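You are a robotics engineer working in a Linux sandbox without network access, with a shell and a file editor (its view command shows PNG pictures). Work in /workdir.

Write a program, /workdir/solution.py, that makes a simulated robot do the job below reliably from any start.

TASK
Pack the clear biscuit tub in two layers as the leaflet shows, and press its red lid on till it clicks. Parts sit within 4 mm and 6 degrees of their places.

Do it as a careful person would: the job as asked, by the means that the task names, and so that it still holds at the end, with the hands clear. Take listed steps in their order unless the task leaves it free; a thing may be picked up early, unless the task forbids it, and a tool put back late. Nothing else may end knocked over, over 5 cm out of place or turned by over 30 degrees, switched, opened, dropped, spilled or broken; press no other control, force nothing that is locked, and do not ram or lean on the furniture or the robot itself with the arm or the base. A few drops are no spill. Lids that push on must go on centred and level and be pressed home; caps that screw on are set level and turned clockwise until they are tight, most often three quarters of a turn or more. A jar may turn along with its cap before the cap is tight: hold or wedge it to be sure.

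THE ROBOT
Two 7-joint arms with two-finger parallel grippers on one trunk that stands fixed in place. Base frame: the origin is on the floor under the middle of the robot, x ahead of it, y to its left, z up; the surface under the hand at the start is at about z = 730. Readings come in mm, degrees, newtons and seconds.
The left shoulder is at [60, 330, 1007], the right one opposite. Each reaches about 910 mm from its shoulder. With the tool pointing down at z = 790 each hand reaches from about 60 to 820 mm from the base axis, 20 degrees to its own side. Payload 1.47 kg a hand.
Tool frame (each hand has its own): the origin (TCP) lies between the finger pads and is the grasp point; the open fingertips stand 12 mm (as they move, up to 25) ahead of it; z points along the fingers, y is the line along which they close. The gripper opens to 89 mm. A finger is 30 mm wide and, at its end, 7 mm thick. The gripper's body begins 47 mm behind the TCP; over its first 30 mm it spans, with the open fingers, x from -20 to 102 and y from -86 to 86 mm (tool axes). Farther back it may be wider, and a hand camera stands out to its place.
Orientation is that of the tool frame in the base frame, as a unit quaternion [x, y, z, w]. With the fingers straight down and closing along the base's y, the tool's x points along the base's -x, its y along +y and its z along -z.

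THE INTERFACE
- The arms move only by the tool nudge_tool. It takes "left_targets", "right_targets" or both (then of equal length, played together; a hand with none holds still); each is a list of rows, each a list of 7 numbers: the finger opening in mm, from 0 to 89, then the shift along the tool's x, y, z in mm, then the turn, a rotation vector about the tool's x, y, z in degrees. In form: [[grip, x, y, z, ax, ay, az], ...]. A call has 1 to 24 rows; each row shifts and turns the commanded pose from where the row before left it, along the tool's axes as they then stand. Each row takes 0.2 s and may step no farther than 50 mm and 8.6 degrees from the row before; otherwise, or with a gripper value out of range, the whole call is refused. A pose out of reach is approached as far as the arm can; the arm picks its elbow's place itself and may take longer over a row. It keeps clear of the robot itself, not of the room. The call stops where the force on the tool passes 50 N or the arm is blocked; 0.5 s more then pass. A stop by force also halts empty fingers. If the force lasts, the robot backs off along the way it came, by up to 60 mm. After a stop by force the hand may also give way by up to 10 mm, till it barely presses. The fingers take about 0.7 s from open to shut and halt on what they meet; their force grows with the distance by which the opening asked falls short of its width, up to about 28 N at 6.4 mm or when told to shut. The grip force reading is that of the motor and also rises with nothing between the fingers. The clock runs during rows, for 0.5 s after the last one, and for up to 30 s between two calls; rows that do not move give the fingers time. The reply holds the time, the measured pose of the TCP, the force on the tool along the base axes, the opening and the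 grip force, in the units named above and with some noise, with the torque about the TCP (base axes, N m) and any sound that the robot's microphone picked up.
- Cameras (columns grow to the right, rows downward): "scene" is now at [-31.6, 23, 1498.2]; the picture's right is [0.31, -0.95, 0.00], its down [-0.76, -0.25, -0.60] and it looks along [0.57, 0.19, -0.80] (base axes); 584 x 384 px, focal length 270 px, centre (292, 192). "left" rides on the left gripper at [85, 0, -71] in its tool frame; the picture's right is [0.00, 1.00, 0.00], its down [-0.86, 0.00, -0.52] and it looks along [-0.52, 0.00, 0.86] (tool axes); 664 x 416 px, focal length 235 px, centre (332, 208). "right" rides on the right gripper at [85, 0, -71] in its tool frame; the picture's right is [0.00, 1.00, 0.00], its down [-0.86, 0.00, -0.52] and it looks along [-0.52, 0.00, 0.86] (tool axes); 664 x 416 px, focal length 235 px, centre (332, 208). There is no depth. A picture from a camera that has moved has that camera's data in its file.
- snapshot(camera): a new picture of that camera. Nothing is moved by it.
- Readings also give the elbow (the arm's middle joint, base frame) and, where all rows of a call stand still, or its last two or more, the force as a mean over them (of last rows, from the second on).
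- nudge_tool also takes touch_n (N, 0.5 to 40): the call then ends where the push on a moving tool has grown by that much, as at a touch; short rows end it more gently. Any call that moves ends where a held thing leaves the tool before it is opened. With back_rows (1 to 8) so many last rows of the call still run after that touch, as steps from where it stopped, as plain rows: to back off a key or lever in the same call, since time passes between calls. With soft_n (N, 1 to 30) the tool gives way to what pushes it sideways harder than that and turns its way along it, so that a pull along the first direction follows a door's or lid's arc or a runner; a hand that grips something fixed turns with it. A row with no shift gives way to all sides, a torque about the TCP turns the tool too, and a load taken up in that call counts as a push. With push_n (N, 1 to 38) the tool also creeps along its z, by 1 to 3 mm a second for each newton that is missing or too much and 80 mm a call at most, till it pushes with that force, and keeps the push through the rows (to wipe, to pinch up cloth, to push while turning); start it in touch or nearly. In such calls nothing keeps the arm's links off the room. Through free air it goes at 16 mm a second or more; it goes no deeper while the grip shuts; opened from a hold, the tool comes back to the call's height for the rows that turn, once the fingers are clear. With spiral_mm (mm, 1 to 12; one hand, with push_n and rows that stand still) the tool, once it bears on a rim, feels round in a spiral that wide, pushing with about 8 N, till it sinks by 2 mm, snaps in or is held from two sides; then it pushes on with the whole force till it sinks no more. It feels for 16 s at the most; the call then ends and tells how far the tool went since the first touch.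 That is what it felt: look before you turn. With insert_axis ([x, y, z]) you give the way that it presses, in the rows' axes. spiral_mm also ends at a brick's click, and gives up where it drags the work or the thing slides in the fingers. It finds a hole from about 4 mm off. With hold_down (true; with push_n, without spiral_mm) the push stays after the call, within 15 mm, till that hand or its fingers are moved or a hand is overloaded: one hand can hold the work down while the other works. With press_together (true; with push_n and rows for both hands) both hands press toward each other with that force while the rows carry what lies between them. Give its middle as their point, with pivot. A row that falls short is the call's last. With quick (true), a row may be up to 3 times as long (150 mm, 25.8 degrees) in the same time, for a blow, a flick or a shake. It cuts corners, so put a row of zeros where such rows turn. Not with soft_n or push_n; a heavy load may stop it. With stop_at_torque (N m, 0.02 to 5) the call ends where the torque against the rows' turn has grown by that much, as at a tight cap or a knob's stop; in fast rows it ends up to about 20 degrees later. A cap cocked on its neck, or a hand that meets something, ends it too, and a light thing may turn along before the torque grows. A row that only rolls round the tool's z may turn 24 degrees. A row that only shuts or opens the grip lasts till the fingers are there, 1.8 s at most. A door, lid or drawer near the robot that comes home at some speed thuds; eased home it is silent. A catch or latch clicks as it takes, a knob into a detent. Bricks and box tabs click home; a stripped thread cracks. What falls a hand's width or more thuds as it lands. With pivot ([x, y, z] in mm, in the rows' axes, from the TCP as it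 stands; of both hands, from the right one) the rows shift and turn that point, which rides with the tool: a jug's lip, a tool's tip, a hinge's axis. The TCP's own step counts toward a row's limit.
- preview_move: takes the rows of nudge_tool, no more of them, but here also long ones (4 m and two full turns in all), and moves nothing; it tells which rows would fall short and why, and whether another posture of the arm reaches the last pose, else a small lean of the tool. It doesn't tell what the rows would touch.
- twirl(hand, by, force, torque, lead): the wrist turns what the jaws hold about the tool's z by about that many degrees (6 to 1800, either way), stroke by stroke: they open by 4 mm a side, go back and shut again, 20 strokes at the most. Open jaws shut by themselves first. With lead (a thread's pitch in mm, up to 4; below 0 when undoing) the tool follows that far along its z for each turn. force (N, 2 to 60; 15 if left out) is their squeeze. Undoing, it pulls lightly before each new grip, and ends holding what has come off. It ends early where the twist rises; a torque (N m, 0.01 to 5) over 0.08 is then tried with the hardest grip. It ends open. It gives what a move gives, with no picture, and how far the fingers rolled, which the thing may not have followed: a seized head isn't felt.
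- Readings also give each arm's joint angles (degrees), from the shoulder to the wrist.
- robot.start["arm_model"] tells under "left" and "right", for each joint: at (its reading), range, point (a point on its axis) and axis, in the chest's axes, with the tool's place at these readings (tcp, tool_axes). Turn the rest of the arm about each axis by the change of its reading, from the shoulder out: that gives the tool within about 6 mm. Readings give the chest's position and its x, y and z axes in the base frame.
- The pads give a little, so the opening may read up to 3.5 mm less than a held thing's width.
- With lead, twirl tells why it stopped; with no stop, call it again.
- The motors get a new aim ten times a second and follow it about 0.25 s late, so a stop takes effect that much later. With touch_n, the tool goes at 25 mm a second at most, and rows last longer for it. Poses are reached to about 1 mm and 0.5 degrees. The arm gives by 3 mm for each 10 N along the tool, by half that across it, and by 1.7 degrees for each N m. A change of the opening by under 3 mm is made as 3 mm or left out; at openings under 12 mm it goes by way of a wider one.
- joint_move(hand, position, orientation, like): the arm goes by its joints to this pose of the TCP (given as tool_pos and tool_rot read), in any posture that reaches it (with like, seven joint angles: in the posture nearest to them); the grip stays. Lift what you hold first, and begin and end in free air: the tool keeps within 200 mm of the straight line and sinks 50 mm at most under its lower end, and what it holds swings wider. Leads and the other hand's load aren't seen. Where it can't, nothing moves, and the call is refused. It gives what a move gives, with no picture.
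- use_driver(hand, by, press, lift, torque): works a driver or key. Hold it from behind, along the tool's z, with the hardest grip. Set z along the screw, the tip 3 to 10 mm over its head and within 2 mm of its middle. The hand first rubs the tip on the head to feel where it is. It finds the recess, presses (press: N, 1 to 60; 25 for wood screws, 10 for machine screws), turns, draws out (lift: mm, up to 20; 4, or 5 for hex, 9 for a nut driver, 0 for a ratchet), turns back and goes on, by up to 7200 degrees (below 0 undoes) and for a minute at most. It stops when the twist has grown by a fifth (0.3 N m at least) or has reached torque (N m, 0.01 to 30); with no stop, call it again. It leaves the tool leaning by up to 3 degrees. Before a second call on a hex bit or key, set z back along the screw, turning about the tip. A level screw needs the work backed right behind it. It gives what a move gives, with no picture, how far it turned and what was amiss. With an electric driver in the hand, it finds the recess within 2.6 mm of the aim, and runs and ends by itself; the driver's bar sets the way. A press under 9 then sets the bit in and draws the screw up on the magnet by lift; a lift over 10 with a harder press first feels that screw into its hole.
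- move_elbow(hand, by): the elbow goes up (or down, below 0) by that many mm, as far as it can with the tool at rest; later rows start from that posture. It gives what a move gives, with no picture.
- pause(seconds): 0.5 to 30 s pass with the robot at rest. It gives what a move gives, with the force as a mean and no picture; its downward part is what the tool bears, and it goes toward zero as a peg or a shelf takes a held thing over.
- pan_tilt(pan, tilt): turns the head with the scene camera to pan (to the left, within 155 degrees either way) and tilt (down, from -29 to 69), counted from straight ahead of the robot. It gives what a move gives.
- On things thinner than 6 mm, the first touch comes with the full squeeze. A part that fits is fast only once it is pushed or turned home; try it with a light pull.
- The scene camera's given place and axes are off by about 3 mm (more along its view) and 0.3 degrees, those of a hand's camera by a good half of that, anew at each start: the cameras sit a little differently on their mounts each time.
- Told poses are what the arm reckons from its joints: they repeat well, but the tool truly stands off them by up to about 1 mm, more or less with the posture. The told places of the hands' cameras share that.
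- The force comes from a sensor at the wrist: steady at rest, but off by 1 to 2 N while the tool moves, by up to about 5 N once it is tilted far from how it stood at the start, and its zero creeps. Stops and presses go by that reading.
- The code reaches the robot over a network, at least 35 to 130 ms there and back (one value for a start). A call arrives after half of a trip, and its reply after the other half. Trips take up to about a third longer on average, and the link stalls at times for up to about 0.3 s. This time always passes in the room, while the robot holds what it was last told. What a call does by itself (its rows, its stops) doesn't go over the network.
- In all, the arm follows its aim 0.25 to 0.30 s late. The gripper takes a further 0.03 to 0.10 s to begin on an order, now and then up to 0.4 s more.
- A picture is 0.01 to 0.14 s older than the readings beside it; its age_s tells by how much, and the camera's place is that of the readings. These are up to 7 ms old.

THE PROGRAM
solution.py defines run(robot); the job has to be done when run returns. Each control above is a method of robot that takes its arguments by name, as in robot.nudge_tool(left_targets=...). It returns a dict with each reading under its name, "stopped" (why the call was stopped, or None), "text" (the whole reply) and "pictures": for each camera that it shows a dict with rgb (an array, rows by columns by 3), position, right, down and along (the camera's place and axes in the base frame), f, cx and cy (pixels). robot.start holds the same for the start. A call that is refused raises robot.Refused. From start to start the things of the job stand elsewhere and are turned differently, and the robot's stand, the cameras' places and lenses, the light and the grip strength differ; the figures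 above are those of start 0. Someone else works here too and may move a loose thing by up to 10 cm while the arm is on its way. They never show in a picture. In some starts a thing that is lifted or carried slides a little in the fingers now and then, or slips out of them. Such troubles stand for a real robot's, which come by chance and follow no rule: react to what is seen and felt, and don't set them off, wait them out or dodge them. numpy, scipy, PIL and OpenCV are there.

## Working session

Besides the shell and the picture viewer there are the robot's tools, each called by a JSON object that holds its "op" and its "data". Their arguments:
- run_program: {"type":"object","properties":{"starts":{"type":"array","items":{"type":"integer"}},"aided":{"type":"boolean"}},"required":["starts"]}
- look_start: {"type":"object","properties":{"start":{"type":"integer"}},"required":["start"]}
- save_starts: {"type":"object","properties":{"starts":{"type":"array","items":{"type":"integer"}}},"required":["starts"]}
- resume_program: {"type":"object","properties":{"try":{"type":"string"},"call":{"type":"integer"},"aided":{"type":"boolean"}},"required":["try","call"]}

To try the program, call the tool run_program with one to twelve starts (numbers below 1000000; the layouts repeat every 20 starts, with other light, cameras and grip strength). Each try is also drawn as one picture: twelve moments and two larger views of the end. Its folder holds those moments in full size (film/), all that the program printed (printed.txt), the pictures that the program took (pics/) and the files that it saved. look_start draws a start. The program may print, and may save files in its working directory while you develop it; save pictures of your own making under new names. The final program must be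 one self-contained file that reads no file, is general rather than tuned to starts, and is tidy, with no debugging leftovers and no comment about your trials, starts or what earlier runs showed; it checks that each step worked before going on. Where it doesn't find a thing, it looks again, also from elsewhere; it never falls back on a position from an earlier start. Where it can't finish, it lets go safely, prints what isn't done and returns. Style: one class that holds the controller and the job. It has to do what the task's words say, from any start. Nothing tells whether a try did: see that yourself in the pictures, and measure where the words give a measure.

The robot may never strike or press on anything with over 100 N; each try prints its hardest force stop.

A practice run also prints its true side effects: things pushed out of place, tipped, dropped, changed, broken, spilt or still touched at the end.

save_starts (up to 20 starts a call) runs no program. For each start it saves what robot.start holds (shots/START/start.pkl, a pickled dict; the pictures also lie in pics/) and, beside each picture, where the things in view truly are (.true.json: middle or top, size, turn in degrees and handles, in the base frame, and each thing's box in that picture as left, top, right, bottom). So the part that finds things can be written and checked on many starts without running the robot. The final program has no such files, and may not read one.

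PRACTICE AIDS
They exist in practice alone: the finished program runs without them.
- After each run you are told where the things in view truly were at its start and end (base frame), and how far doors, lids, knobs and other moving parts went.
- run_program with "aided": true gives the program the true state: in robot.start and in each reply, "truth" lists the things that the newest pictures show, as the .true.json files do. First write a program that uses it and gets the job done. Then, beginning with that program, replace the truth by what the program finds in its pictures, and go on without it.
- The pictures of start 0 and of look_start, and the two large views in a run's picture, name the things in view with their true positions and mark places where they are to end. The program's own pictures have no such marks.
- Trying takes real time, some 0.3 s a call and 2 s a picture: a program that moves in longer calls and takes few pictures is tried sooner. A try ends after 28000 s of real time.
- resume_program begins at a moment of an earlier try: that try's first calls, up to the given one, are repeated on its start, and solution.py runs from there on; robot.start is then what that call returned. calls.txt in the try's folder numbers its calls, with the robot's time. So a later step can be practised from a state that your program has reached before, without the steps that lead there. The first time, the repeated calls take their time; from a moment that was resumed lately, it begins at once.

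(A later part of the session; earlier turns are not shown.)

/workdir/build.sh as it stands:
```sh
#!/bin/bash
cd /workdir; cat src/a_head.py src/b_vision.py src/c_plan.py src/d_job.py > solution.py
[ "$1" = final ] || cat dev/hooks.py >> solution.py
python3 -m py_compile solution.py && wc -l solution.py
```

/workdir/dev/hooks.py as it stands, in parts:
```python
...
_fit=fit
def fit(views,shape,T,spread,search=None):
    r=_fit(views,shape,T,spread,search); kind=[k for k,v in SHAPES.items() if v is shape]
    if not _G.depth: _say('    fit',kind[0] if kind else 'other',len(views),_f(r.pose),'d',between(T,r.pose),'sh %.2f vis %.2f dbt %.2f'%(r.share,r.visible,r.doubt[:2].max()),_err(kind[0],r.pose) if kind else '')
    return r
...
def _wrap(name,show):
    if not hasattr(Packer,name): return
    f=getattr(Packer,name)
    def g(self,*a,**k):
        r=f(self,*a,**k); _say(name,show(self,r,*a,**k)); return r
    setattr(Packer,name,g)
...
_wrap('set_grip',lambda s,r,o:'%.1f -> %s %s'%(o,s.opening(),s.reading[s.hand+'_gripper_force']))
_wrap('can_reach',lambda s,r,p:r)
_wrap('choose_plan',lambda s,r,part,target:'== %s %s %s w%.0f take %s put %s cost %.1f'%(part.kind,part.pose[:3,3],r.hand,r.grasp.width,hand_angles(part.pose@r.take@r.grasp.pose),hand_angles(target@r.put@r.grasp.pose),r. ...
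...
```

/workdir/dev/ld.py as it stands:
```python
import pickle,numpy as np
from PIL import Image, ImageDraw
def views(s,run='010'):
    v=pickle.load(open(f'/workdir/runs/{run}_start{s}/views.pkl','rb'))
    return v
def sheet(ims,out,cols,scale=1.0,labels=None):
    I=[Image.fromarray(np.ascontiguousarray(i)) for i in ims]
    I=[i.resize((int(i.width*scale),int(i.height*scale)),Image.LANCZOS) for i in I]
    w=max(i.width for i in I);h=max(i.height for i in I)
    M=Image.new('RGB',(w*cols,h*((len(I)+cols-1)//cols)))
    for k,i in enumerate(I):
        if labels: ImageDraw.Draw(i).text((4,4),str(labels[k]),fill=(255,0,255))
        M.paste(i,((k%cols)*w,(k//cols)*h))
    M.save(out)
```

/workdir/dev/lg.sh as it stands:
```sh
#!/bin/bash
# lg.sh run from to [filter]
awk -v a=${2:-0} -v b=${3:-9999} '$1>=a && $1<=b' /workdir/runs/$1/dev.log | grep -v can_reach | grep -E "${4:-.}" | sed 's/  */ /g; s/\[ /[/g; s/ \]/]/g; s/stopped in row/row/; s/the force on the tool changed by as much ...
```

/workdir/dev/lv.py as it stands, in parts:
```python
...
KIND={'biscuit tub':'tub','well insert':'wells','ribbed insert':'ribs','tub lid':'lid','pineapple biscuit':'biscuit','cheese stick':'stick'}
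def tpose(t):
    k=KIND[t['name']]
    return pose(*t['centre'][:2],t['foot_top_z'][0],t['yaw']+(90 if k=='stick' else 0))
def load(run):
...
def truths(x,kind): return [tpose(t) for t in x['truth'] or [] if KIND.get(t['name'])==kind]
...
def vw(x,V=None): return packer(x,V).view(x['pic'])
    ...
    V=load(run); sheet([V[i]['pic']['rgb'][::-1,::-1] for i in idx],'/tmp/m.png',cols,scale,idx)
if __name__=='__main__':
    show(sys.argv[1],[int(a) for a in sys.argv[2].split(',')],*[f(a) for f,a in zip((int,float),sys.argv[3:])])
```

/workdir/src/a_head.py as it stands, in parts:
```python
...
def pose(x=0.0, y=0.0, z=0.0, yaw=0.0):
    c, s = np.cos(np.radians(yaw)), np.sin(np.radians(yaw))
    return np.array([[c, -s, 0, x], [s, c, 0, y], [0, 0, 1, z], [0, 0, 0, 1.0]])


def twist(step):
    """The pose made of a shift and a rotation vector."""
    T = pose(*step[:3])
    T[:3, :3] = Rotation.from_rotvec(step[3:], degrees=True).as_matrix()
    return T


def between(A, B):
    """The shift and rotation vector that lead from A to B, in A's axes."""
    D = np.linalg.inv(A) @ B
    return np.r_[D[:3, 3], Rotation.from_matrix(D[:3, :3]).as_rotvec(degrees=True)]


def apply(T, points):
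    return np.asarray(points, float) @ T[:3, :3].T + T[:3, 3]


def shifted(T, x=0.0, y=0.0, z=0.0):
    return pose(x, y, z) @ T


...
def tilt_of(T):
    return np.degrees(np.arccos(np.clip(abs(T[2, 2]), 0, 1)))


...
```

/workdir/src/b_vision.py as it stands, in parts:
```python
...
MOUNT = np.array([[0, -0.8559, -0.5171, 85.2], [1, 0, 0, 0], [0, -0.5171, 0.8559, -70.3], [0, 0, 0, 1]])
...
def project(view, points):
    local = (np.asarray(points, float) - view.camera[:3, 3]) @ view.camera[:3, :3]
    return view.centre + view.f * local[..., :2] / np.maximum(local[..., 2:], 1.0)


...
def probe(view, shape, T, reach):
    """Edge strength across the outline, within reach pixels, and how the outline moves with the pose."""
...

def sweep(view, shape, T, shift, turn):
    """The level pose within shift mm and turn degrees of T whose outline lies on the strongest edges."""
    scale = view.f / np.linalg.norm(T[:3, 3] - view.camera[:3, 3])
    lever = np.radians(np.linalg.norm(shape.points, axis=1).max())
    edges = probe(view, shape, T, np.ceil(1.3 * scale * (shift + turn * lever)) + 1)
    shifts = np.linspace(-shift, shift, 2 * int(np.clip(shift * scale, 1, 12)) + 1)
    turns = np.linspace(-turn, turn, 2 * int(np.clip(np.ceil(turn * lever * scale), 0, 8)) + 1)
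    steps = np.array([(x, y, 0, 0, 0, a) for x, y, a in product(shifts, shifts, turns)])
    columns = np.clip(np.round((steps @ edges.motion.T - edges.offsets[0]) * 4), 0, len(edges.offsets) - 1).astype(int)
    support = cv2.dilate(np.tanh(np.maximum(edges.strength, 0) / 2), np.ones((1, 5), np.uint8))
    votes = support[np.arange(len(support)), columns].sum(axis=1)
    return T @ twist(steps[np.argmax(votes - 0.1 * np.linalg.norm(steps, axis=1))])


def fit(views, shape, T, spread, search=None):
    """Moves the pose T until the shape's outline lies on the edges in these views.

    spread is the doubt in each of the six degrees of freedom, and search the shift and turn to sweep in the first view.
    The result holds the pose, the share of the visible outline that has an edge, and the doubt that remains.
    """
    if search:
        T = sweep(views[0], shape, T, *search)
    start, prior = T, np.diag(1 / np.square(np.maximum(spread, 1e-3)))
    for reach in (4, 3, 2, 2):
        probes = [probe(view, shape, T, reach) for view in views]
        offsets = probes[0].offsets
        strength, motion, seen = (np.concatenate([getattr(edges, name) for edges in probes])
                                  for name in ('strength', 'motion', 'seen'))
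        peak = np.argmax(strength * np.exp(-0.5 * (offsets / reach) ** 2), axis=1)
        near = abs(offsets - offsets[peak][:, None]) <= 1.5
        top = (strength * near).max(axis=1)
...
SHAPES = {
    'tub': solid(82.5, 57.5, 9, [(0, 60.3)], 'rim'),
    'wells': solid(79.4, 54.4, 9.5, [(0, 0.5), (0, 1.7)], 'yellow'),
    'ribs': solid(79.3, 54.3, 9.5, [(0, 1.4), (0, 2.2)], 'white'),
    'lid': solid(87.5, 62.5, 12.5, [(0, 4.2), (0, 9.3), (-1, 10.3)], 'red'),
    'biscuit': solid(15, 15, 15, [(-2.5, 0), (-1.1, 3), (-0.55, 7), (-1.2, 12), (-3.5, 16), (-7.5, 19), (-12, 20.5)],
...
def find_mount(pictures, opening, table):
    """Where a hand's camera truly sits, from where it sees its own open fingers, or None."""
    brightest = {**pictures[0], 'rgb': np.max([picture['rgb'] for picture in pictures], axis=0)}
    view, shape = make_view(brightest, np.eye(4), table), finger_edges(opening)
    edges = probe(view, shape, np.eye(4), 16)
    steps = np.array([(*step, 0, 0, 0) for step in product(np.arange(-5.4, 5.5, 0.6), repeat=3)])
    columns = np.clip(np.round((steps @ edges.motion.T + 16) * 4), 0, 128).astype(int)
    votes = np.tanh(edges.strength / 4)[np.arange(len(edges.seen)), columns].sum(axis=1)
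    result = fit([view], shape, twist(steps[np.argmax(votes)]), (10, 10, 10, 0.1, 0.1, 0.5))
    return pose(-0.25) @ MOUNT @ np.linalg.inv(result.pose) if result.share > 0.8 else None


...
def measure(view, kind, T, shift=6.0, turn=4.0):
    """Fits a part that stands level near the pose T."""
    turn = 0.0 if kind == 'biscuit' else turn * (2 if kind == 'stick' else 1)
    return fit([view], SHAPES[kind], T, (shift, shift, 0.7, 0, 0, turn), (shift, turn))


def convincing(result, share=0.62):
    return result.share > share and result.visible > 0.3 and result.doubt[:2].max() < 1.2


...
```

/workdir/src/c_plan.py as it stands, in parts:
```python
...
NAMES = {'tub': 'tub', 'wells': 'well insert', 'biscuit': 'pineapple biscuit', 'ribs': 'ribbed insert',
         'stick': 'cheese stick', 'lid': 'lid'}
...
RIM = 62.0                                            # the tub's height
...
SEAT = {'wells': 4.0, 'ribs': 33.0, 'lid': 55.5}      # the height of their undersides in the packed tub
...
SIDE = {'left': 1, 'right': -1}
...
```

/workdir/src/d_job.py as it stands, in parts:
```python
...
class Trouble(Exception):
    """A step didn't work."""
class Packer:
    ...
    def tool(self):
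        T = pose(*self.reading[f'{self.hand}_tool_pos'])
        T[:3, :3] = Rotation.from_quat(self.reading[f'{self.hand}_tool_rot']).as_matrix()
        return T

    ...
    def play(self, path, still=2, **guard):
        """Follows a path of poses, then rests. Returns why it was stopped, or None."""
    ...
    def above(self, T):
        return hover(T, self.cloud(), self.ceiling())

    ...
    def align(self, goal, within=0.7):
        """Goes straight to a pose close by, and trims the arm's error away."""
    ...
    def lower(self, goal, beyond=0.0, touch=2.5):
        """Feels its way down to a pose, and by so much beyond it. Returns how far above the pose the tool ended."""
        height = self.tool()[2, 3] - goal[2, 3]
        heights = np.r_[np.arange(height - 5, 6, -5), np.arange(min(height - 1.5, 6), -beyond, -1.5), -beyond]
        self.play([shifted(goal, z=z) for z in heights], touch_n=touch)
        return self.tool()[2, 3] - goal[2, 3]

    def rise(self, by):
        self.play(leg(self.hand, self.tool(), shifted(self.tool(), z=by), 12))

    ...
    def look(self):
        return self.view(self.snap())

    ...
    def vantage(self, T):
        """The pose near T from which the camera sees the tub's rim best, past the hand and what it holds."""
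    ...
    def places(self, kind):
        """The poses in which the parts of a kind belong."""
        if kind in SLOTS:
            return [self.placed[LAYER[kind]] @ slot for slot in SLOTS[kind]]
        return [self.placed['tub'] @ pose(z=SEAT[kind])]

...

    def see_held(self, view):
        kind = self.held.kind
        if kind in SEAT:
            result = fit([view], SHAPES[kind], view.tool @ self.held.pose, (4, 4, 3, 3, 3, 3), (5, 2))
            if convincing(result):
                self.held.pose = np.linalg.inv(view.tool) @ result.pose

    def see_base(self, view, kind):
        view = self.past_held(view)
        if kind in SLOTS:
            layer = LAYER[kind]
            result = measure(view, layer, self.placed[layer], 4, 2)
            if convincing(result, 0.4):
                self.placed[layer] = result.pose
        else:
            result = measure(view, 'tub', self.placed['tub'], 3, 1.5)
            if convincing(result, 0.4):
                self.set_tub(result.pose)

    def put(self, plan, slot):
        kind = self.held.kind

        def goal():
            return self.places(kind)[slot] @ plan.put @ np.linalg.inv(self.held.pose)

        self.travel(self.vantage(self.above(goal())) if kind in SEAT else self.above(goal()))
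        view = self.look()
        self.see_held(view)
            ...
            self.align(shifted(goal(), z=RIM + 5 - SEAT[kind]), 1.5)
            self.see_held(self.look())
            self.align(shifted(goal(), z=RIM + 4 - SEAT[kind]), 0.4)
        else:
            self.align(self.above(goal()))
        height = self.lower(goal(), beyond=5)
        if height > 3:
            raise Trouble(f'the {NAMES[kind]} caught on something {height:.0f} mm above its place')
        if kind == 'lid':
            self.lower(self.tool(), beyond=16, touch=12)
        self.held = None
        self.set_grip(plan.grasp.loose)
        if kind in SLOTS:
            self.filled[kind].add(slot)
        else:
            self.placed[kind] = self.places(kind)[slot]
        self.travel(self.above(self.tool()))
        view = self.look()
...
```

```bash
cd /workdir && cp /tmp/b_old.py src/b_vision.py && python3 - <<'E'
s=open('src/b_vision.py').read()
old=s[s.index("def sweep("):s.index("def fit(views")]
new='''def sweep(view, shape, T, motions):
    """The pose near T whose outline lies on the strongest edges; each of the motions is tried up to its full size either way."""
    edges = probe(view, shape, T, 0)
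    if not edges.seen.any():
        return T
    travels = abs(edges.motion[edges.seen] @ np.transpose(motions)).max(axis=0)
    steps = np.array(list(product(*[np.linspace(-1, 1, 2 * min(int(np.ceil(travel)), 12) + 1) * (travel > 0)
                                    for travel in travels]))) @ motions
    moves = steps @ edges.motion.T
    edges = probe(view, shape, T, min(np.ceil(abs(moves[:, edges.seen]).max()) + 1, 70))
    columns = np.clip(np.round((moves - edges.offsets[0]) * 4), 0, len(edges.offsets) - 1).astype(int)
    support = cv2.dilate(np.tanh(np.maximum(edges.strength, 0) / 2), np.ones((1, 5), np.uint8))
    votes = support[np.arange(len(support)), columns].sum(axis=1)
    return T @ twist(steps[np.argmax(votes - 0.1 * np.linalg.norm(steps, axis=1))])


'''
s=s.replace(old,new)
s=s.replace("def fit(views, shape, T, spread, search=None):","def fit(views, shape, T, spread):")
s=s.replace("""    spread is the doubt in each of the six degrees of freedom, and search the shift and turn to sweep in the first view.
    The result holds the pose, the share of the visible outline that has an edge, and the doubt that remains.
    \"\"\"
    if search:
        T = sweep(views[0], shape, T, *search)
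""","""    spread is the doubt in each of the six degrees of freedom. The result holds the pose, the share of the visible
    outline that has an edge, and the doubt that remains.
    \"\"\"
""")
s=s.replace("""    return fit([view], SHAPES[kind], T, (shift, shift, 0.7, 0, 0, turn), (shift, turn))
""","""    spread = np.array([shift, shift, 0.7, 0, 0, turn])
    return fit([view], SHAPES[kind], sweep(view, SHAPES[kind], T, np.diag(spread)[[0, 1, 5]]), spread)


def measure_held(view, kind, H):
    \"\"\"Fits a part that was gripped at the pose H in the tool frame, and may have slid or swung between the pads.\"\"\"
    slides = np.array([between(H, twist(step) @ H) for step in np.diag((5.0, 0, 9, 0, 9, 0))[[0, 2, 4]]])
    slides, spread = {'biscuit': (slides[:2] * ((0.2,), (1,)), (1, 1, 4, 0, 0, 0))}.get(kind, (slides, (3, 3, 3, 3, 3, 3)))
    T = view.tool @ H
    for size in (1.0, 0.25):
        T = sweep(view, SHAPES[kind], T, slides * size)
    return fit([view], SHAPES[kind], T, spread)
""")
old=s[s.index("    edges = probe(view, shape, np.eye(4), 16)"):s.index("    return pose(-0.25) @ MOUNT")]
new='''    result = fit([view], shape, sweep(view, shape, np.eye(4), 5.5 * np.eye(3, 6)), (10, 10, 10, 0.1, 0.1, 0.5))
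'''
s=s.replace(old,new)
open('src/b_vision.py','w').write(s)

s=open('src/d_job.py').read()
old=s[s.index("    def see_held(self, view):"):s.index("    def see_base(")]
new='''    def see_held(self, view):
        result = measure_held(view, self.held.kind, self.held.pose)
        if convincing(result, 0.6):
            self.held.pose = np.linalg.inv(view.tool) @ result.pose

'''
s=s.replace(old,new)
old=s[s.index("    def put(self, plan, slot):"):s.index("        if kind == 'lid':\n            self.lower(self.tool()")]
new='''    def contact(self):
        """Presses lightly on what the held part has met. Returns where that is, in the frame of the tub."""
        self.rise(3)
        idle = np.r_[self.reading[f'{self.hand}_force'], self.reading[f'{self.hand}_moment']]
        self.play([shifted(self.tool(), z=z) for z in (-2.5, -4.5, -6)], still=3)
        load = np.r_[self.reading[f'{self.hand}_force'], self.reading[f'{self.hand}_moment']] - idle
        lever = np.array([-load[4], load[3], 0]) * 1000 / max(load[2], 1.0)
        return apply(np.linalg.inv(self.placed['tub']), self.tool()[:3, 3] + lever)[:2]

    def enter(self, place):
        """Lowers the held plate past the tub's rim to its seat; where it catches, it is moved over a little."""
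        kind, offset = self.held.kind, np.zeros(2)
        entry = RIM - SEAT[kind]
        for _ in range(8):
            self.align(shifted(place @ np.linalg.inv(self.held.pose), *offset, entry + 5), 1.5)
            self.see_held(self.look())
            goal = shifted(place @ np.linalg.inv(self.held.pose), *offset)
            self.align(shifted(goal, z=entry + 3), 0.45)
            height = self.lower(goal, beyond=5)
            if height < 3:
                return
            if abs(height - entry) > 5:
                break
            offset += (self.tool() - goal)[:2, 3]
            side = self.contact() / SHAPES['tub'].half
            side = np.sign(side) * (abs(side) > 0.6 * abs(side).max())
            away = side / np.linalg.norm(side) * (1.2 if kind == 'lid' else -1.2)
            offset += self.placed['tub'][:2, :2] @ away
            self.rise(7)
        raise Trouble(f'the {NAMES[kind]} caught on something {height:.0f} mm above its place')

    def put(self, plan, slot):
        kind = self.held.kind

        def goal():
            return self.places(kind)[slot] @ plan.put @ np.linalg.inv(self.held.pose)

        self.travel(self.vantage(self.above(goal())) if kind in SEAT else self.above(goal()))
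        view = self.look()
        self.see_held(view)
        self.see_base(view, kind)
        if kind in SEAT:
            self.travel(self.above(goal()))
            self.enter(self.places(kind)[slot] @ plan.put)
        else:
            self.align(self.above(goal()))
            height = self.lower(goal(), beyond=6)
            if height > 8:
                raise Trouble(f'the {NAMES[kind]} caught on something {height:.0f} mm above its place')
'''
s=s.replace(old,new)
open('src/d_job.py','w').write(s)
s=open('dev/hooks.py').read()
s=s.replace("def fit(views,shape,T,spread,search=None):\n    r=_fit(views,shape,T,spread,search)","def fit(views,shape,T,spread):\n    r=_fit(views,shape,T,spread)").replace("'d',between(T,r.pose),","")
s=s.replace("_wrap('can_reach'","_wrap('contact',lambda s,r:'%s F %s'%(r,s.reading[s.hand+'_force']))\n_wrap('see_held',lambda s,r,v:between(np.linalg.inv(s.held.grasp.pose),s.held.pose@np.linalg.inv(s.held.turn)) if hasattr(s.held,'turn') else s.held.pose[:3,3])\n_wrap('can_reach'")
open('dev/hooks.py','w').write(s)
E
cat > /tmp/t20.py <<'E'
exec(open('/workdir/dev/lv.py').read().split("if __name__")[0])
import time
for run in ('014_start0','015_start1','015_start2','015_start3'):
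    V=load(run)
    for h in SIDE:
        x=[x for x in V if x['hand']==h][0]; st=[f for f in glob.glob(f'runs/{run}/pics/000_{h}.png')][0]
        p0={**x['pic'],'rgb':cv2.imread(st)[...,::-1]}
        M=find_mount([p0,x['pic']],x['opening'],V[-1]['state']['table'][h]); print(between(V[-1]['state']['mount'][h],M))
    for i,x in enumerate(V):
        H=x['state']['held']
        if H:
            v=vw(x); t=time.time(); r=measure_held(v,H.kind,H.pose); T=min(truths(x,H.kind),key=lambda T:np.linalg.norm((T-r.pose)[:3,3]))
            print(run,i,H.kind,(r.pose-T)[:3,3],(r.pose-v.tool@H.pose)[:3,3],round(tilt_of(r.pose),1),round(r.share,2),round(r.visible,2),r.doubt[:3],round(time.time()-t,2))
E
python3 /tmp/t20.py; ./build.sh
```

```text
[ 0.  0. -0. -0. -0.  0.]
[ 0.  0. -0.  0. -0.  0.]
014_start0 5 wells [-0.73 -0.87  1.23] [ 0.07 -0.17 -0.32] 0.4 0.96 0.79 [0.06 0.7  0.12] 0.11
014_start0 6 wells [ 0.41 -1.32  0.93] [-0.12  0.01  0.  ] 0.6 0.96 0.79 [0.06 0.69 0.11] 0.08
014_start0 10 biscuit [ 0.08 -1.27  0.64] [ 0.98  0.74 -0.89] 0.2 0.49 0.81 [0.83 0.28 0.58] 0.01
014_start0 14 biscuit [-1.05 -0.6   1.93] [-0.84  0.37  0.46] 0.3 0.62 0.67 [0.65 0.3  0.84] 0.01
014_start0 18 biscuit [-1.04 -0.29  0.88] [-1.18 -0.13  1.43] 0.2 0.67 0.71 [0.6  0.24 0.77] 0.01
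014_start0 22 biscuit [-0.41 -1.26  0.61] [ 0.31 -0.25 -0.51] 0.1 0.91 0.81 [0.59 0.24 0.34] 0.01
[ 0. -0. -0. -0. -0.  0.]
[-0. -0.  0.  0.  0. -0.]
015_start1 5 wells [ 0.15 -0.02  0.86] [-0.2   0.33 -0.38] 1.0 0.96 0.79 [0.07 0.53 0.13] 0.07
015_start1 6 wells [-0.79 -0.46  1.49] [-0.24  0.04 -0.08] 0.4 0.95 0.79 [0.07 0.56 0.14] 0.06
015_start1 10 biscuit [-1.46 -0.36  0.39] [ 0.79  0.35 -0.21] 0.1 0.49 0.73 [0.95 0.3  0.96] 0.01
[-0. -0.  0. -0.  0. -0.]
[-0. -0. -0.  0.  0.  0.]
015_start2 5 wells [0.28 0.5  1.22] [-0.17  0.35 -4.72] 0.4 0.96 0.8 [0.06 0.48 0.12] 0.06
015_start2 6 wells [-0.18  0.31  0.61] [-0.13  0.35 -4.64] 0.1 0.96 0.8 [0.06 0.48 0.12] 0.06
[-0.  0.  0. -0.  0.  0.]
[-0.  0. -0. -0.  0. -0.]
015_start3 6 wells [-0.12 -0.39  0.06] [-0.06  0.38  0.23] 0.0 0.94 0.79 [0.06 1.   0.12] 0.07
015_start3 7 wells [-0.49  0.03  0.32] [0.13 0.01 0.06] 0.2 0.96 0.79 [0.06 1.   0.11] 0.06
015_start3 11 biscuit [-2.19 -1.76  1.4 ] [ 0.07  0.14 -0.81] 0.0 0.43 0.77 [0.97 0.31 0.81] 0.01
1043 solution.py
```

{"op": "run_program", "data": {"starts": [0,1,2,3], "aided": true}}

```text
start 0: the program ran to its end; ended at 341 s after 228 calls; force stops 0; side effects: none; picture: runs/017_start0/film.png
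truly, at the start (base frame, mm): biscuit tub middle [633.0, 88.0, 761.0], turned -94.0 degrees; well insert middle [490.0, 411.0, 744.0], turned 70.0 degrees; ribbed insert middle [660.0, 334.0, 741.0], turned -90.0 degrees; pineapple biscuit middle [545.0, -61.0, 745.0], turned 90.0 degrees; pineapple biscuit middle [546.0, -120.0, 745.0], turned 130.0 degrees; pineapple biscuit middle [546.0, -179.0, 745.0], turned 170.0 degrees; pineapple biscuit middle [487.0, -61.0, 745.0], turned -150.0 degrees; pineapple biscuit middle [487.0, -120.0, 745.0], turned -110.0 degrees; pineapple biscuit middle [487.0, -179.0, 745.0], turned -70.0 degrees; cheese stick middle [496.0, 229.0, 741.0], turned -95.0 degrees; cheese stick middle [488.0, 183.0, 741.0], turned -104.0 degrees; cheese stick middle [480.0, 136.0, 741.0], turned -97.0 degrees; cheese stick middle [472.0, 90.0, 741.0], turned -106.0 degrees; tub lid middle [660.0, -105.0, 747.0], turned -90.0 degrees; cheese stick sheet middle [484.0, 159.0, 734.0], turned -100.0 degrees; biscuit sheet middle [516.0, -120.0, 734.0], turned -90.0 degrees
truly, at the end (base frame, mm): biscuit tub middle [633.0, 88.0, 761.0], turned -94.0 degrees; well insert middle [633.0, 88.0, 748.0], turned 86.0 degrees; ribbed insert middle [634.0, 88.0, 774.0], turned -94.0 degrees; cheese stick middle [632.0, 66.0, 773.0], turned -94.0 degrees; cheese stick middle [638.0, 145.0, 773.0], turned -94.0 degrees; cheese stick middle [636.0, 111.0, 773.0], turned -95.0 degrees; cheese stick middle [629.0, 31.0, 773.0], turned -94.0 degrees; tub lid middle [660.0, -105.0, 747.0], turned -90.0 degrees; measuring cup middle [409.0, 587.0, 750.0], turned -84.0 degrees; chilled dough roll middle [487.0, -595.0, 759.0], turned 90.0 degrees; six-sided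 end ring middle [485.0, -480.0, 738.0], turned -90.0 degrees; saucer middle [487.0, -595.0, 736.0], turned 90.0 degrees; measuring cup middle [537.0, 585.0, 750.0], turned -90.0 degrees; measuring cup middle [365.0, 683.0, 750.0], turned -96.0 degrees; plunger knob middle [572.0, -480.0, 744.0], turned 90.0 degrees; measuring cup middle [492.0, 682.0, 750.0], turned -102.0 degrees
T 190 the lid isn't well between the fingers
T 193 no arm can bring the lid to its place
T 196 no arm can bring the lid to its place
T 199 no arm can bring the lid to its place
calls 203 pics 59 real 246 robot 341.3 click False

start 1: the program ran to its end; ended at 351 s after 244 calls; force stops 0; side effects: none; picture: runs/017_start1/film.png
truly, at the start (base frame, mm): biscuit tub middle [563.0, 7.0, 761.0], turned -94.0 degrees; well insert middle [451.0, 213.0, 744.0], turned 72.0 degrees; ribbed insert middle [607.0, 212.0, 741.0], turned 85.0 degrees; pineapple biscuit middle [470.0, -209.0, 745.0], turned 90.0 degrees; pineapple biscuit middle [470.0, -268.0, 745.0], turned 130.0 degrees; pineapple biscuit middle [471.0, -327.0, 745.0], turned 170.0 degrees; pineapple biscuit middle [411.0, -209.0, 745.0], turned -150.0 degrees; pineapple biscuit middle [411.0, -268.0, 745.0], turned -110.0 degrees; pineapple biscuit middle [412.0, -327.0, 745.0], turned -70.0 degrees; cheese stick middle [428.0, 53.0, 741.0], turned -84.0 degrees; cheese stick middle [429.0, 6.0, 741.0], turned -93.0 degrees; cheese stick middle [429.0, -41.0, 741.0], turned -86.0 degrees; cheese stick middle [430.0, -88.0, 741.0], turned -95.0 degrees; tub lid middle [586.0, -254.0, 747.0], turned -88.0 degrees; biscuit sheet middle [441.0, -268.0, 734.0], turned -90.0 degrees; cheese stick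 sheet middle [429.0, -18.0, 734.0], turned -89.0 degrees
truly, at the end (base frame, mm): biscuit tub middle [562.0, 6.0, 761.0], turned -93.0 degrees; well insert middle [563.0, 6.0, 748.0], turned 86.0 degrees; ribbed insert middle [564.0, 5.0, 774.0], turned 86.0 degrees; cheese stick middle [567.0, 62.0, 773.0], turned -94.0 degrees; cheese stick middle [565.0, 29.0, 773.0], turned -93.0 degrees; cheese stick middle [560.0, -50.0, 773.0], turned -94.0 degrees; cheese stick middle [562.0, -16.0, 773.0], turned -94.0 degrees; tub lid middle [586.0, -255.0, 747.0], turned -88.0 degrees; measuring cup middle [442.0, 532.0, 750.0], turned -102.0 degrees; measuring cup middle [315.0, 533.0, 750.0], turned -96.0 degrees; measuring cup middle [359.0, 437.0, 750.0], turned -84.0 degrees; measuring cup middle [487.0, 435.0, 750.0], turned -90.0 degrees; barrel cap middle [500.0, -535.0, 737.0], turned 90.0 degrees; six-sided end ring middle [435.0, -630.0, 738.0], turned -90.0 degrees; measuring cup middle [563.0, 540.0, 750.0], turned -78.0 degrees; plunger knob middle [522.0, -630.0, 744.0], turned 90.0 degrees
T 193 the lid isn't well between the fingers
T 205 the lid isn't well between the fingers
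T 215 the lid isn't well between the fingers
T 224 the lid isn't well between the fingers
calls 228 pics 65 real 253 robot 350.8 click False

start 2: the program ran to its end; ended at 100 s after 73 calls; force stops 0; side effects: none; picture: runs/017_start2/film.png
truly, at the start (base frame, mm): biscuit tub middle [627.0, 113.0, 761.0], turned 93.0 degrees; well insert middle [484.0, 310.0, 744.0], turned -92.0 degrees; ribbed insert middle [637.0, 340.0, 741.0], turned -104.0 degrees; pineapple biscuit middle [542.0, -80.0, 745.0], turned 88.0 degrees; pineapple biscuit middle [540.0, -139.0, 745.0], turned 128.0 degrees; pineapple biscuit middle [539.0, -198.0, 745.0], turned 168.0 degrees; pineapple biscuit middle [483.0, -78.0, 745.0], turned -152.0 degrees; pineapple biscuit middle [482.0, -137.0, 745.0], turned -112.0 degrees; pineapple biscuit middle [480.0, -196.0, 745.0], turned -72.0 degrees; cheese stick middle [488.0, 178.0, 741.0], turned -81.0 degrees; cheese stick middle [491.0, 131.0, 741.0], turned -90.0 degrees; cheese stick middle [494.0, 85.0, 741.0], turned -83.0 degrees; cheese stick middle [497.0, 38.0, 741.0], turned -92.0 degrees; tub lid middle [660.0, -105.0, 747.0], turned -90.0 degrees; biscuit sheet middle [511.0, -138.0, 734.0], turned -92.0 degrees; cheese stick sheet middle [493.0, 108.0, 734.0], turned -86.0 degrees
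truly, at the end (base frame, mm): biscuit tub middle [627.0, 113.0, 761.0], turned 93.0 degrees; well insert middle [626.0, 113.0, 748.0], turned -87.0 degrees; ribbed insert middle [637.0, 340.0, 741.0], turned -104.0 degrees; pineapple biscuit middle [653.0, 165.0, 748.0], turned 125.0 degrees; pineapple biscuit middle [540.0, -139.0, 745.0], turned 128.0 degrees; pineapple biscuit middle [539.0, -198.0, 745.0], turned 168.0 degrees; pineapple biscuit middle [658.0, 64.0, 748.0], turned -155.0 degrees; pineapple biscuit middle [482.0, -137.0, 745.0], turned -112.0 degrees; pineapple biscuit middle [480.0, -196.0, 745.0], turned -72.0 degrees; cheese stick middle [488.0, 178.0, 741.0], turned -81.0 degrees; cheese stick middle [491.0, 131.0, 741.0], turned -90.0 degrees; cheese stick middle [494.0, 85.0, 741.0], turned -83.0 degrees; cheese stick middle [497.0, 38.0, 741.0], turned -92.0 degrees; tub lid middle [660.0, -105.0, 747.0], turned -90.0 degrees; biscuit sheet middle [511.0, -138.0, 734.0], turned -92.0 degrees; chilled dough roll middle [487.0, -595.0, 759.0], turned 90.0 degrees
T 55 no arm can bring the pineapple biscuit to its place
Not done: no arm can bring the pineapple biscuit to its place
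calls 64 pics 20 real 72 robot 100.3 click False

start 3: the program ran to its end; ended at 314 s after 229 calls; force stops 0; side effects: none; picture: runs/017_start3/film.png
truly, at the start (base frame, mm): biscuit tub middle [688.0, 97.0, 761.0], turned -86.0 degrees; well insert middle [541.0, 280.0, 744.0], turned -178.0 degrees; ribbed insert middle [696.0, 288.0, 741.0], turned -90.0 degrees; pineapple biscuit middle [584.0, -87.0, 745.0], turned 89.0 degrees; pineapple biscuit middle [583.0, -146.0, 745.0], turned 129.0 degrees; pineapple biscuit middle [581.0, -205.0, 745.0], turned 169.0 degrees; pineapple biscuit middle [526.0, -86.0, 745.0], turned -151.0 degrees; pineapple biscuit middle [524.0, -145.0, 745.0], turned -111.0 degrees; pineapple biscuit middle [523.0, -204.0, 745.0], turned -71.0 degrees; cheese stick middle [533.0, 154.0, 741.0], turned -86.0 degrees; cheese stick middle [532.0, 107.0, 741.0], turned -95.0 degrees; cheese stick middle [531.0, 60.0, 741.0], turned -88.0 degrees; cheese stick middle [530.0, 13.0, 741.0], turned -97.0 degrees; tub lid middle [704.0, -172.0, 747.0], turned -93.0 degrees; biscuit sheet middle [553.0, -145.0, 734.0], turned -91.0 degrees; cheese stick sheet middle [532.0, 83.0, 734.0], turned -91.0 degrees
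truly, at the end (base frame, mm): biscuit tub middle [688.0, 97.0, 761.0], turned -86.0 degrees; well insert middle [687.0, 98.0, 748.0], turned -86.0 degrees; ribbed insert middle [689.0, 97.0, 774.0], turned -86.0 degrees; cheese stick middle [684.0, 152.0, 773.0], turned -87.0 degrees; cheese stick middle [687.0, 121.0, 773.0], turned -87.0 degrees; cheese stick middle [693.0, 43.0, 773.0], turned -86.0 degrees; cheese stick middle [690.0, 74.0, 773.0], turned -86.0 degrees; tub lid middle [704.0, -172.0, 747.0], turned -93.0 degrees; measuring cup middle [459.0, 537.0, 750.0], turned -84.0 degrees; measuring cup middle [415.0, 633.0, 750.0], turned -96.0 degrees; six-sided end ring middle [535.0, -530.0, 738.0], turned -90.0 degrees; chilled dough roll middle [537.0, -645.0, 759.0], turned 90.0 degrees; measuring cup middle [587.0, 535.0, 750.0], turned -90.0 degrees; measuring cup middle [542.0, 632.0, 750.0], turned -102.0 degrees; saucer middle [537.0, -645.0, 736.0], turned 90.0 degrees; plunger knob middle [622.0, -530.0, 744.0], turned 90.0 degrees
T 191 the lid isn't well between the fingers
T 194 no arm can bring the lid to its place
T 197 no arm can bring the lid to its place
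T 200 no arm can bring the lid to its place
calls 204 pics 60 real 229 robot 314.3 click False
```

```bash
cd /workdir; dev/lg.sh 017_start0 182 197;  dev/lg.sh 017_start1 193 205 'grip|TROU'; dev/lg.sh 017_start2 52 58; for s in 0 1 2 3; do echo $s; dev/lg.sh 017_start$s 0 999 'lower h [0-9.-]*|contact' | awk '{printf "%s:%s ", $1, ($2=="contact"? $3 $4 : $4)}'; echo; done
```

```text
183 snap 52 l [632.1 63.9 826.3] [85.2 0.1 -0.1]
183 fit ribs 1 [633.8 86.8 763.5] y-94.6 t0.0 sh 0.82 vis 0.67 dbt 0.15 ERR [-0.2 -1.2 0.5] -0.6 tilt 0
184 choose_plan == lid [662.7 -105.1 729.8] right w55 take [-0.3 10. 0.] put [-4.4 10. 0.] cost 2.1
186 snap 53 r [660.6 -105.6 827.7] [-0.4 10.1 0.1]
186 fit lid 1 [660. -104.4 730.5] y89.9 t0.0 sh 0.99 vis 0.93 dbt 0.09 ERR [-0. 0.6 0.5] -0.1 tilt 0
187 align [-0.1 -0.1 -0.6 0. 0.1 0.2]
188 snap 54 r [657.9 -104.3 790.9] [0.1 10.1 -0.]
188 fit lid 2 [660. -104.6 730.6] y89.9 t0.0 sh 0.80 vis 0.88 dbt 0.08 ERR [-0. 0.4 0.6] -0.1 tilt 0
188 fit lid 1 [659.3 -104.9 730.3] y90.0 t0.0 sh 0.93 vis 0.85 dbt 0.09 ERR [-0.7 0.1 0.3] -0.0 tilt 0
188 align [0.3 -0.3 1.2 0. 0.1 0.2]
189 lower h 0.9 xy [0.2 0.1] F [0.2, 0.5, 0.8] M [-0.07, 0.05, -0.02]
190 set_grip 35.0 -> 60.0 27.8
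190 TROUBLE the lid isn't well between the fingers
191 set_grip 69.0 -> 69.1 0.0
193 snap 55 r [559.1 -104. 898.8] [0. 0.3 -0.1]
193 locate lid 1 [(659, -105, 730, 0.99)]
193 TROUBLE no arm can bring the lid to its place
194 set_grip 69.0 -> 68.9 0.1
196 snap 56 r [539. -104.6 900.] [0. -0.2 0.2]
196 locate lid 1 [(659, -105, 731, 0.98)]
196 TROUBLE no arm can bring the lid to its place
197 set_grip 69.0 -> 68.9 0.1
193 set_grip 35.0 -> 60.0 27.5
193 TROUBLE the lid isn't well between the fingers
194 set_grip 69.0 -> 69.2 0.0
205 set_grip 35.0 -> 60.0 28.2
205 TROUBLE the lid isn't well between the fingers
52 ! [655.6 68. 769.9] F [0.3, -0.2, 1.0] M [0.03, 0.03, -0.01] open 28.8 row 18 (left hand): touch
52 lower h 2.8 xy [0. -0.6] F [0.3, -0.2, 1.0] M [0.03, 0.03, -0.01]
53 set_grip 33.5 -> 32.8 0.1
55 snap 15 l [655.7 68.6 834.5] [-2.5 5.1 -8.2]
55 fit wells 1 [626.9 113.6 734.3] y-87.4 t0.0 sh 0.93 vis 1.00 dbt 0.10 ERR [0.9 0.6 0.3] -0.4 tilt 0
55 TROUBLE no arm can bring the pineapple biscuit to its place
56 set_grip 39.5 -> 38.7 0.1
58 snap 16 l [560.6 68.8 900.4] [-0.1 0.1 -0.2]
58 locate biscuit 0 []
0
14:-0.5 23:0.5 32:-0.1 38:2.7 47:0.5 52:2.5 60:-0.1 65:0.4 75:-0.1 82:2.3 91:-0.1 95:2.2 103:0.4 108:-0.0 117:-0.2 126:0.5 135:0.3 139:0.9 147:0.3 151:1.1 160:-0.3 164:2.3 174:0.3 180:2.2 189:0.9 
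1
14:-0.1 24:0.1 33:-0.6 37:4.5 45:0.7 50:2.4 60:0.1 65:1.1 74:-0.1 79:2.3 90:-0.3 94:2.9 103:-0.4 108:0.6 117:0.8 126:-0.1 135:0.0 139:1.1 147:0.1 152:1.9 162:0.1 170:3.4 178:0.4 182:2.5 192:0.1 204:0.2 214:-0.5 223:-0.5 
2
14:0.3 23:0.2 32:-0.1 37:3.3 48:-0.2 52:2.8 
3
14:-0.4 25:-0.0 34:0.3 39:2.8 48:0.3 53:2.9 62:-0.6 66:1.3 75:-0.1 82:3.2 90:0.5 94:3.1 103:-0.1 108:1.4 116:0.7 124:-0.5 133:-0.2 137:0.3 145:-0.6 151:3.8 160:0.1 165:2.2 174:0.5 180:1.2 190:0.7 
```

```bash
cd /workdir && grep can_reach runs/017_start2/dev.log | tail -8 | tr '\n' ' '; grep can_reach runs/017_start0/dev.log | tail -8 | tr '\n' ' '; echo; dev/lg.sh 017_start0 128 165 'fit|plan|lower|see|grip'; dev/lg.sh 017_start2 38 52 'plan|fit wells'
```

```text
26 can_reach False 26 can_reach True 40 can_reach False 40 can_reach True 55 can_reach False 55 can_reach False 55 can_reach False 55 can_reach False 196 can_reach False 196 can_reach False 196 can_reach False 196 can_reach False 199 can_reach False 199 can_reach False 199 can_reach False 199 can_reach False 
129 fit ribs 1 [633.5 87.7 763.5] y-94.3 t0.0 sh 0.99 vis 0.86 dbt 0.12 ERR [-0.5 -0.3 0.5] -0.3 tilt 0
129 choose_plan == stick [488.7 182.1 733.9] left w58 take [75.5 -0. 0.] put [85.7 0. -0.] cost 0.8
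131 fit stick 1 [487.6 181.9 734.3] y165.8 t0.0 sh 1.00 vis 1.00 dbt 0.34 ERR [-0.4 -1.1 0.3] -0.2 tilt 0
133 fit stick 2 [487.4 181.3 735.5] y166.1 t0.0 sh 0.90 vis 1.00 dbt 0.34 ERR [-0.6 -1.7 1.5] 0.1 tilt 0
133 fit stick 1 [487.9 182.3 734.3] y166.1 t0.0 sh 0.70 vis 1.00 dbt 0.43 ERR [-0.1 -0.7 0.3] 0.1 tilt 0
135 lower h 0.3 xy [-0.2 0.1] F [-0.2, 0.3, -0.1] M [-0.03, -0.05, -0.01]
136 set_grip 53.5 -> 57.6 15.8
138 fit stick 1 [637. 140. 809.2] y-4.1 t1.4 sh 0.98 vis 0.71 dbt 2.87 ERR [0. -5. 5.2] -0.1 tilt 1
138 see_held [0. 0. 27.2]
138 fit ribs 1 [633.7 87.4 763.5] y-94.5 t0.0 sh 1.00 vis 0.48 dbt 2.63 ERR [-0.3 -0.6 0.5] -0.5 tilt 0
139 lower h 0.9 xy [0.2 0.1] F [-0.1, 0.1, 0.3] M [-0.01, 0.01, -0.01]
140 set_grip 63.0 -> 63.1 0.0
142 fit ribs 1 [633.4 87.4 762.9] y-94.5 t0.0 sh 0.94 vis 0.62 dbt 0.23 ERR [-0.6 -0.6 -0.1] -0.5 tilt 0
142 choose_plan == stick [472.9 89.5 734.] left w58 take [74.3 0. 0.] put [85.5 0. -0.] cost 0.8
144 fit stick 1 [471.3 89.5 734.4] y163.5 t0.0 sh 0.92 vis 1.00 dbt 0.36 ERR [-0.7 -0.5 0.4] -0.5 tilt 0
146 fit stick 2 [471.2 89.1 734.8] y163.7 t0.0 sh 0.88 vis 1.00 dbt 0.32 ERR [-0.8 -0.9 0.8] -0.3 tilt 0
146 fit stick 1 [471.3 89.3 734.5] y163.7 t0.0 sh 0.82 vis 1.00 dbt 0.41 ERR [-0.7 -0.7 0.5] -0.3 tilt 0
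147 lower h 0.3 xy [0.3 0.5] F [0.1, 0.2, -0.2] M [-0.02, 0.0, -0.02]
148 set_grip 53.5 -> 57.6 16.2
150 fit stick 1 [628.7 26.5 809.2] y-4.8 t0.5 sh 0.96 vis 0.71 dbt 2.95 ERR [-0.3 -5.5 5.2] -0.8 tilt 0
150 see_held [0. 0. 27.2]
150 fit ribs 1 [633.4 87.1 763.4] y-94.5 t0.0 sh 0.81 vis 0.61 dbt 0.17 ERR [-0.6 -0.9 0.4] -0.5 tilt 0
151 lower h 1.1 xy [-0.5 -0.2] F [0.0, 0.0, 0.1] M [0.01, 0.01, 0.0]
152 set_grip 63.0 -> 63.1 0.0
154 fit ribs 1 [633.5 87. 763.5] y-94.5 t0.0 sh 0.82 vis 0.66 dbt 0.18 ERR [-0.5 -1. 0.5] -0.5 tilt 0
154 choose_plan == stick [481.2 135.8 734.] left w58 take [83.5 0. 0.] put [85.5 0. -0.] cost 0.8
156 fit stick 1 [479.4 135.8 734.4] y172.7 t0.0 sh 0.95 vis 1.00 dbt 0.37 ERR [-0.6 -0.2 0.4] -0.3 tilt 0
158 fit stick 2 [479.3 134.9 735.6] y173.0 t0.0 sh 0.87 vis 1.00 dbt 0.35 ERR [-0.7 -1.1 1.6] 0.0 tilt 0
158 fit stick 1 [479.8 135.8 734.4] y173.1 t0.0 sh 0.74 vis 1.00 dbt 0.44 ERR [-0.2 -0.2 0.4] 0.1 tilt 0
160 lower h -0.3 xy [-0.3 -0.2] F [0.2, 0.3, -0.3] M [-0.04, 0.04, -0.02]
161 set_grip 53.5 -> 57.6 15.7
163 fit stick 1 [634.8 105.9 807.2] y-5.0 t1.9 sh 0.96 vis 0.71 dbt 2.95 ERR [-0.2 -5.1 5.2] -0.0 tilt 0
163 see_held [0. 0. 27.2]
163 fit ribs 1 [633.5 87.2 763.3] y-94.4 t0.0 sh 1.00 vis 0.64 dbt 0.08 ERR [-0.5 -0.8 0.3] -0.4 tilt 0
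164 lower h 2.3 xy [0.4 -0.6] F [0.2, 0.1, 0.1] M [-0.03, 0.02, -0.01]
165 set_grip 63.0 -> 63.1 0.0
40 fit wells 1 [626.9 114.2 734.2] y-87.2 t0.0 sh 0.92 vis 0.70 dbt 0.10 ERR [0.9 1.2 0.2] -0.2 tilt 0
40 choose_plan == biscuit [481.5 -77.6 733.9] left w28 take [0. 5. -8.] put [-2.2 5. -8.] cost 8.9
51 fit wells 1 [627. 114. 734.2] y-87.2 t0.0 sh 0.93 vis 1.00 dbt 0.10 ERR [1. 1. 0.2] -0.2 tilt 0
```

```bash
cd /workdir && for s in 0 1 2 3; do dev/lg.sh 017_start$s 0 999 'see_held' | awk '{printf "%s ", $NF}'; echo; done; cat > /tmp/t21.py <<'E'
exec(open('/workdir/dev/lv.py').read().split("if __name__")[0])
from scipy.optimize import least_squares
OB={'biscuit':[],'stick':[]}
for run in ('014_start0','017_start0','017_start1','017_start2','017_start3'):
    V=load(run); last=None
    for i,x in enumerate(V):
        if 'take' in x['where']:
            v=vw(x)
            for k in OB:
                for t in x['truth']:
                    if KIND.get(t['name'])==k and t['foot_top_z'][0]==734 and np.linalg.norm(np.array(t['centre'][:2])-x['tool'][:2,3])<75:
                        if len(OB[k])<1: print(t)
                        OB[k].append((run,i,v,tpose(t)))
print({k:len(v) for k,v in OB.items()})
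def edges(v,shape,T):
    e=probe(v,shape,T,3.5)
    P=apply(T,e.points); pix=project(v,P); nn=project(v,apply(T,e.points+0.1*np.cross((0,0,1),e.normals)))-pix
    nn/=np.linalg.norm(nn,axis=1,keepdims=True); ac=nn[:,::-1]*(1,-1)
    ac*=np.sign(np.sum(ac*(project(v,apply(T,e.points+0.1*e.normals))-pix),1))[:,None]
    pk=np.argmax(e.strength,1); top=e.strength.max(1)
    hump=np.maximum(e.strength-0.75*top[:,None],0)*(abs(e.offsets-e.offsets[pk][:,None])<=1.5)
    err=hump@e.offsets/(hump.sum(1)+1e-9); ok=e.seen&(top>0.4)&(abs(err)<3.2)
    eye=apply(np.linalg.inv(T),v.camera[:3,3]); inward=np.sum((eye-e.points)*e.normals,1)
    ang=np.degrees(np.arctan2(-inward,eye[2]-e.points[:,2]))
    return ang,err/np.linalg.norm(e.motion[:,:3],axis=1),ok,top,e
if __name__=='__main__':
  for ch in ('yellow','sallow'):
    for k in OB:
        A=[]
        for run,i,v,T in OB[k]:
            v.channels['sallow']=0.6*np.log((v.channels['yellow']+v.channels['white']+0.1)/(v.channels['white']+0.1))
            sh=Record(**{**vars(SHAPES[k]),'channel':ch})
            ang,mm,ok,top,e=edges(v,sh,T); d=np.linalg.norm(T[:3,3]-v.camera[:3,3])
            A+=[(a,m,o,d,t,abs(n[0])) for a,m,o,t,s,n in zip(ang,mm,ok,top,e.seen,e.normals) if s]
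        A=np.array(A); print(ch,k,'found',A[:,2].mean().round(2),'top',np.percentile(A[:,4],(5,25,50)))
        for name,m in ((('near',A[:,3]<160),('far',A[:,3]>=160)) if k=='biscuit' else (('side',A[:,5]<0.1),('end',A[:,5]>0.9))):
            print('  ',name,' '.join('%d:%.2f(%.2f)'%(a+5,np.median(A[s,1]),np.std(A[s,1])) for a in range(-50,60,10) for s in [m&(A[:,0]>=a)&(A[:,0]<a+10)&(A[:,2]>0)] if s.sum()>8))
E
python3 /tmp/t21.py
```

```text
34.4] 34.3] 30.5] 30.7] 30.2] 29.6] 30.] 30.2] 33.3] 33.4] 27.2] 27.2] 27.2] 27.2] 
41.2] 41.2] 30.] 30.] 30.8] 30.] 30.1] 30.2] 34.3] 34.3] 27.2] 27.2] 27.2] 27.2] 
35.] 34.9] 30.5] 30.1] 
35.5] 35.5] 30.] 30.2] 30.1] 29.7] 31.3] 30.2] 34.3] 34.3] 27.2] 24.8] 27.2] 27.2] 
{'name': 'pineapple biscuit', 'centre': [545.0, -61.0, 745.0], 'size': [30.0, 30.0, 21.0], 'yaw': 90.0, 'tilt': 0, 'foot_top_z': [734.0, 755.0]}
{'name': 'cheese stick', 'centre': [496.0, 229.0, 741.0], 'size': [16.0, 59.0, 15.0], 'yaw': -95.0, 'tilt': 0, 'foot_top_z': [734.0, 749.0]}
{'biscuit': 111, 'stick': 42}
yellow biscuit found 0.96 top [0.49 0.88 1.41]
   near -45:-0.16(0.54) -35:0.68(0.62) -25:0.79(0.69) -15:0.03(0.96) -5:0.16(0.64) 5:0.23(0.66) 15:0.12(0.62) 25:-0.26(0.59) 35:-0.15(0.52) 45:0.08(0.54) 55:0.72(0.47)
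   far -45:0.11(0.10) -35:0.19(0.63) -25:0.57(1.04) -15:0.23(0.88) -5:0.02(0.63) 5:0.21(0.69) 15:0.02(0.64) 25:-0.20(0.59) 35:0.01(0.54) 45:0.44(0.57) 55:0.48(0.26)
yellow stick found 0.83 top [0.34 0.92 2.23]
   side -35:0.79(0.23) -25:1.02(0.23) -15:-1.15(1.14) -5:-0.31(0.60) 5:-0.70(0.08) 15:-0.37(0.23) 25:-0.35(0.30) 35:-0.45(0.28) 45:-0.24(0.26) 55:0.13(0.27)
   end 5:-0.17(0.53) 15:0.03(0.52) 25:0.02(0.42)
sallow biscuit found 0.99 top [0.58 0.89 1.16]
   near -45:-0.03(0.54) -35:0.63(0.63) -25:0.80(0.63) -15:0.23(0.76) -5:-0.04(0.64) 5:0.14(0.71) 15:-0.51(0.66) 25:-0.65(0.58) 35:-0.34(0.54) 45:-0.21(0.56) 55:0.36(0.47)
   far -45:0.17(0.15) -35:0.15(0.60) -25:0.56(0.73) -15:0.12(0.72) -5:-0.20(0.66) 5:-0.22(0.70) 15:-0.67(0.62) 25:-0.63(0.59) 35:-0.23(0.54) 45:0.22(0.58) 55:-0.01(0.32)
sallow stick found 0.84 top [0.31 0.78 1.57]
   side -45:1.32(0.17) -35:1.17(0.40) -25:1.21(1.94) -15:-1.36(0.50) -5:-0.08(0.38) 5:-0.62(0.31) 15:-0.04(0.36) 25:-0.22(0.41) 35:-0.48(0.35) 45:-0.35(0.29) 55:-0.09(0.43)
   end 5:-0.13(0.54) 15:0.08(0.54) 25:-0.18(0.42)
```

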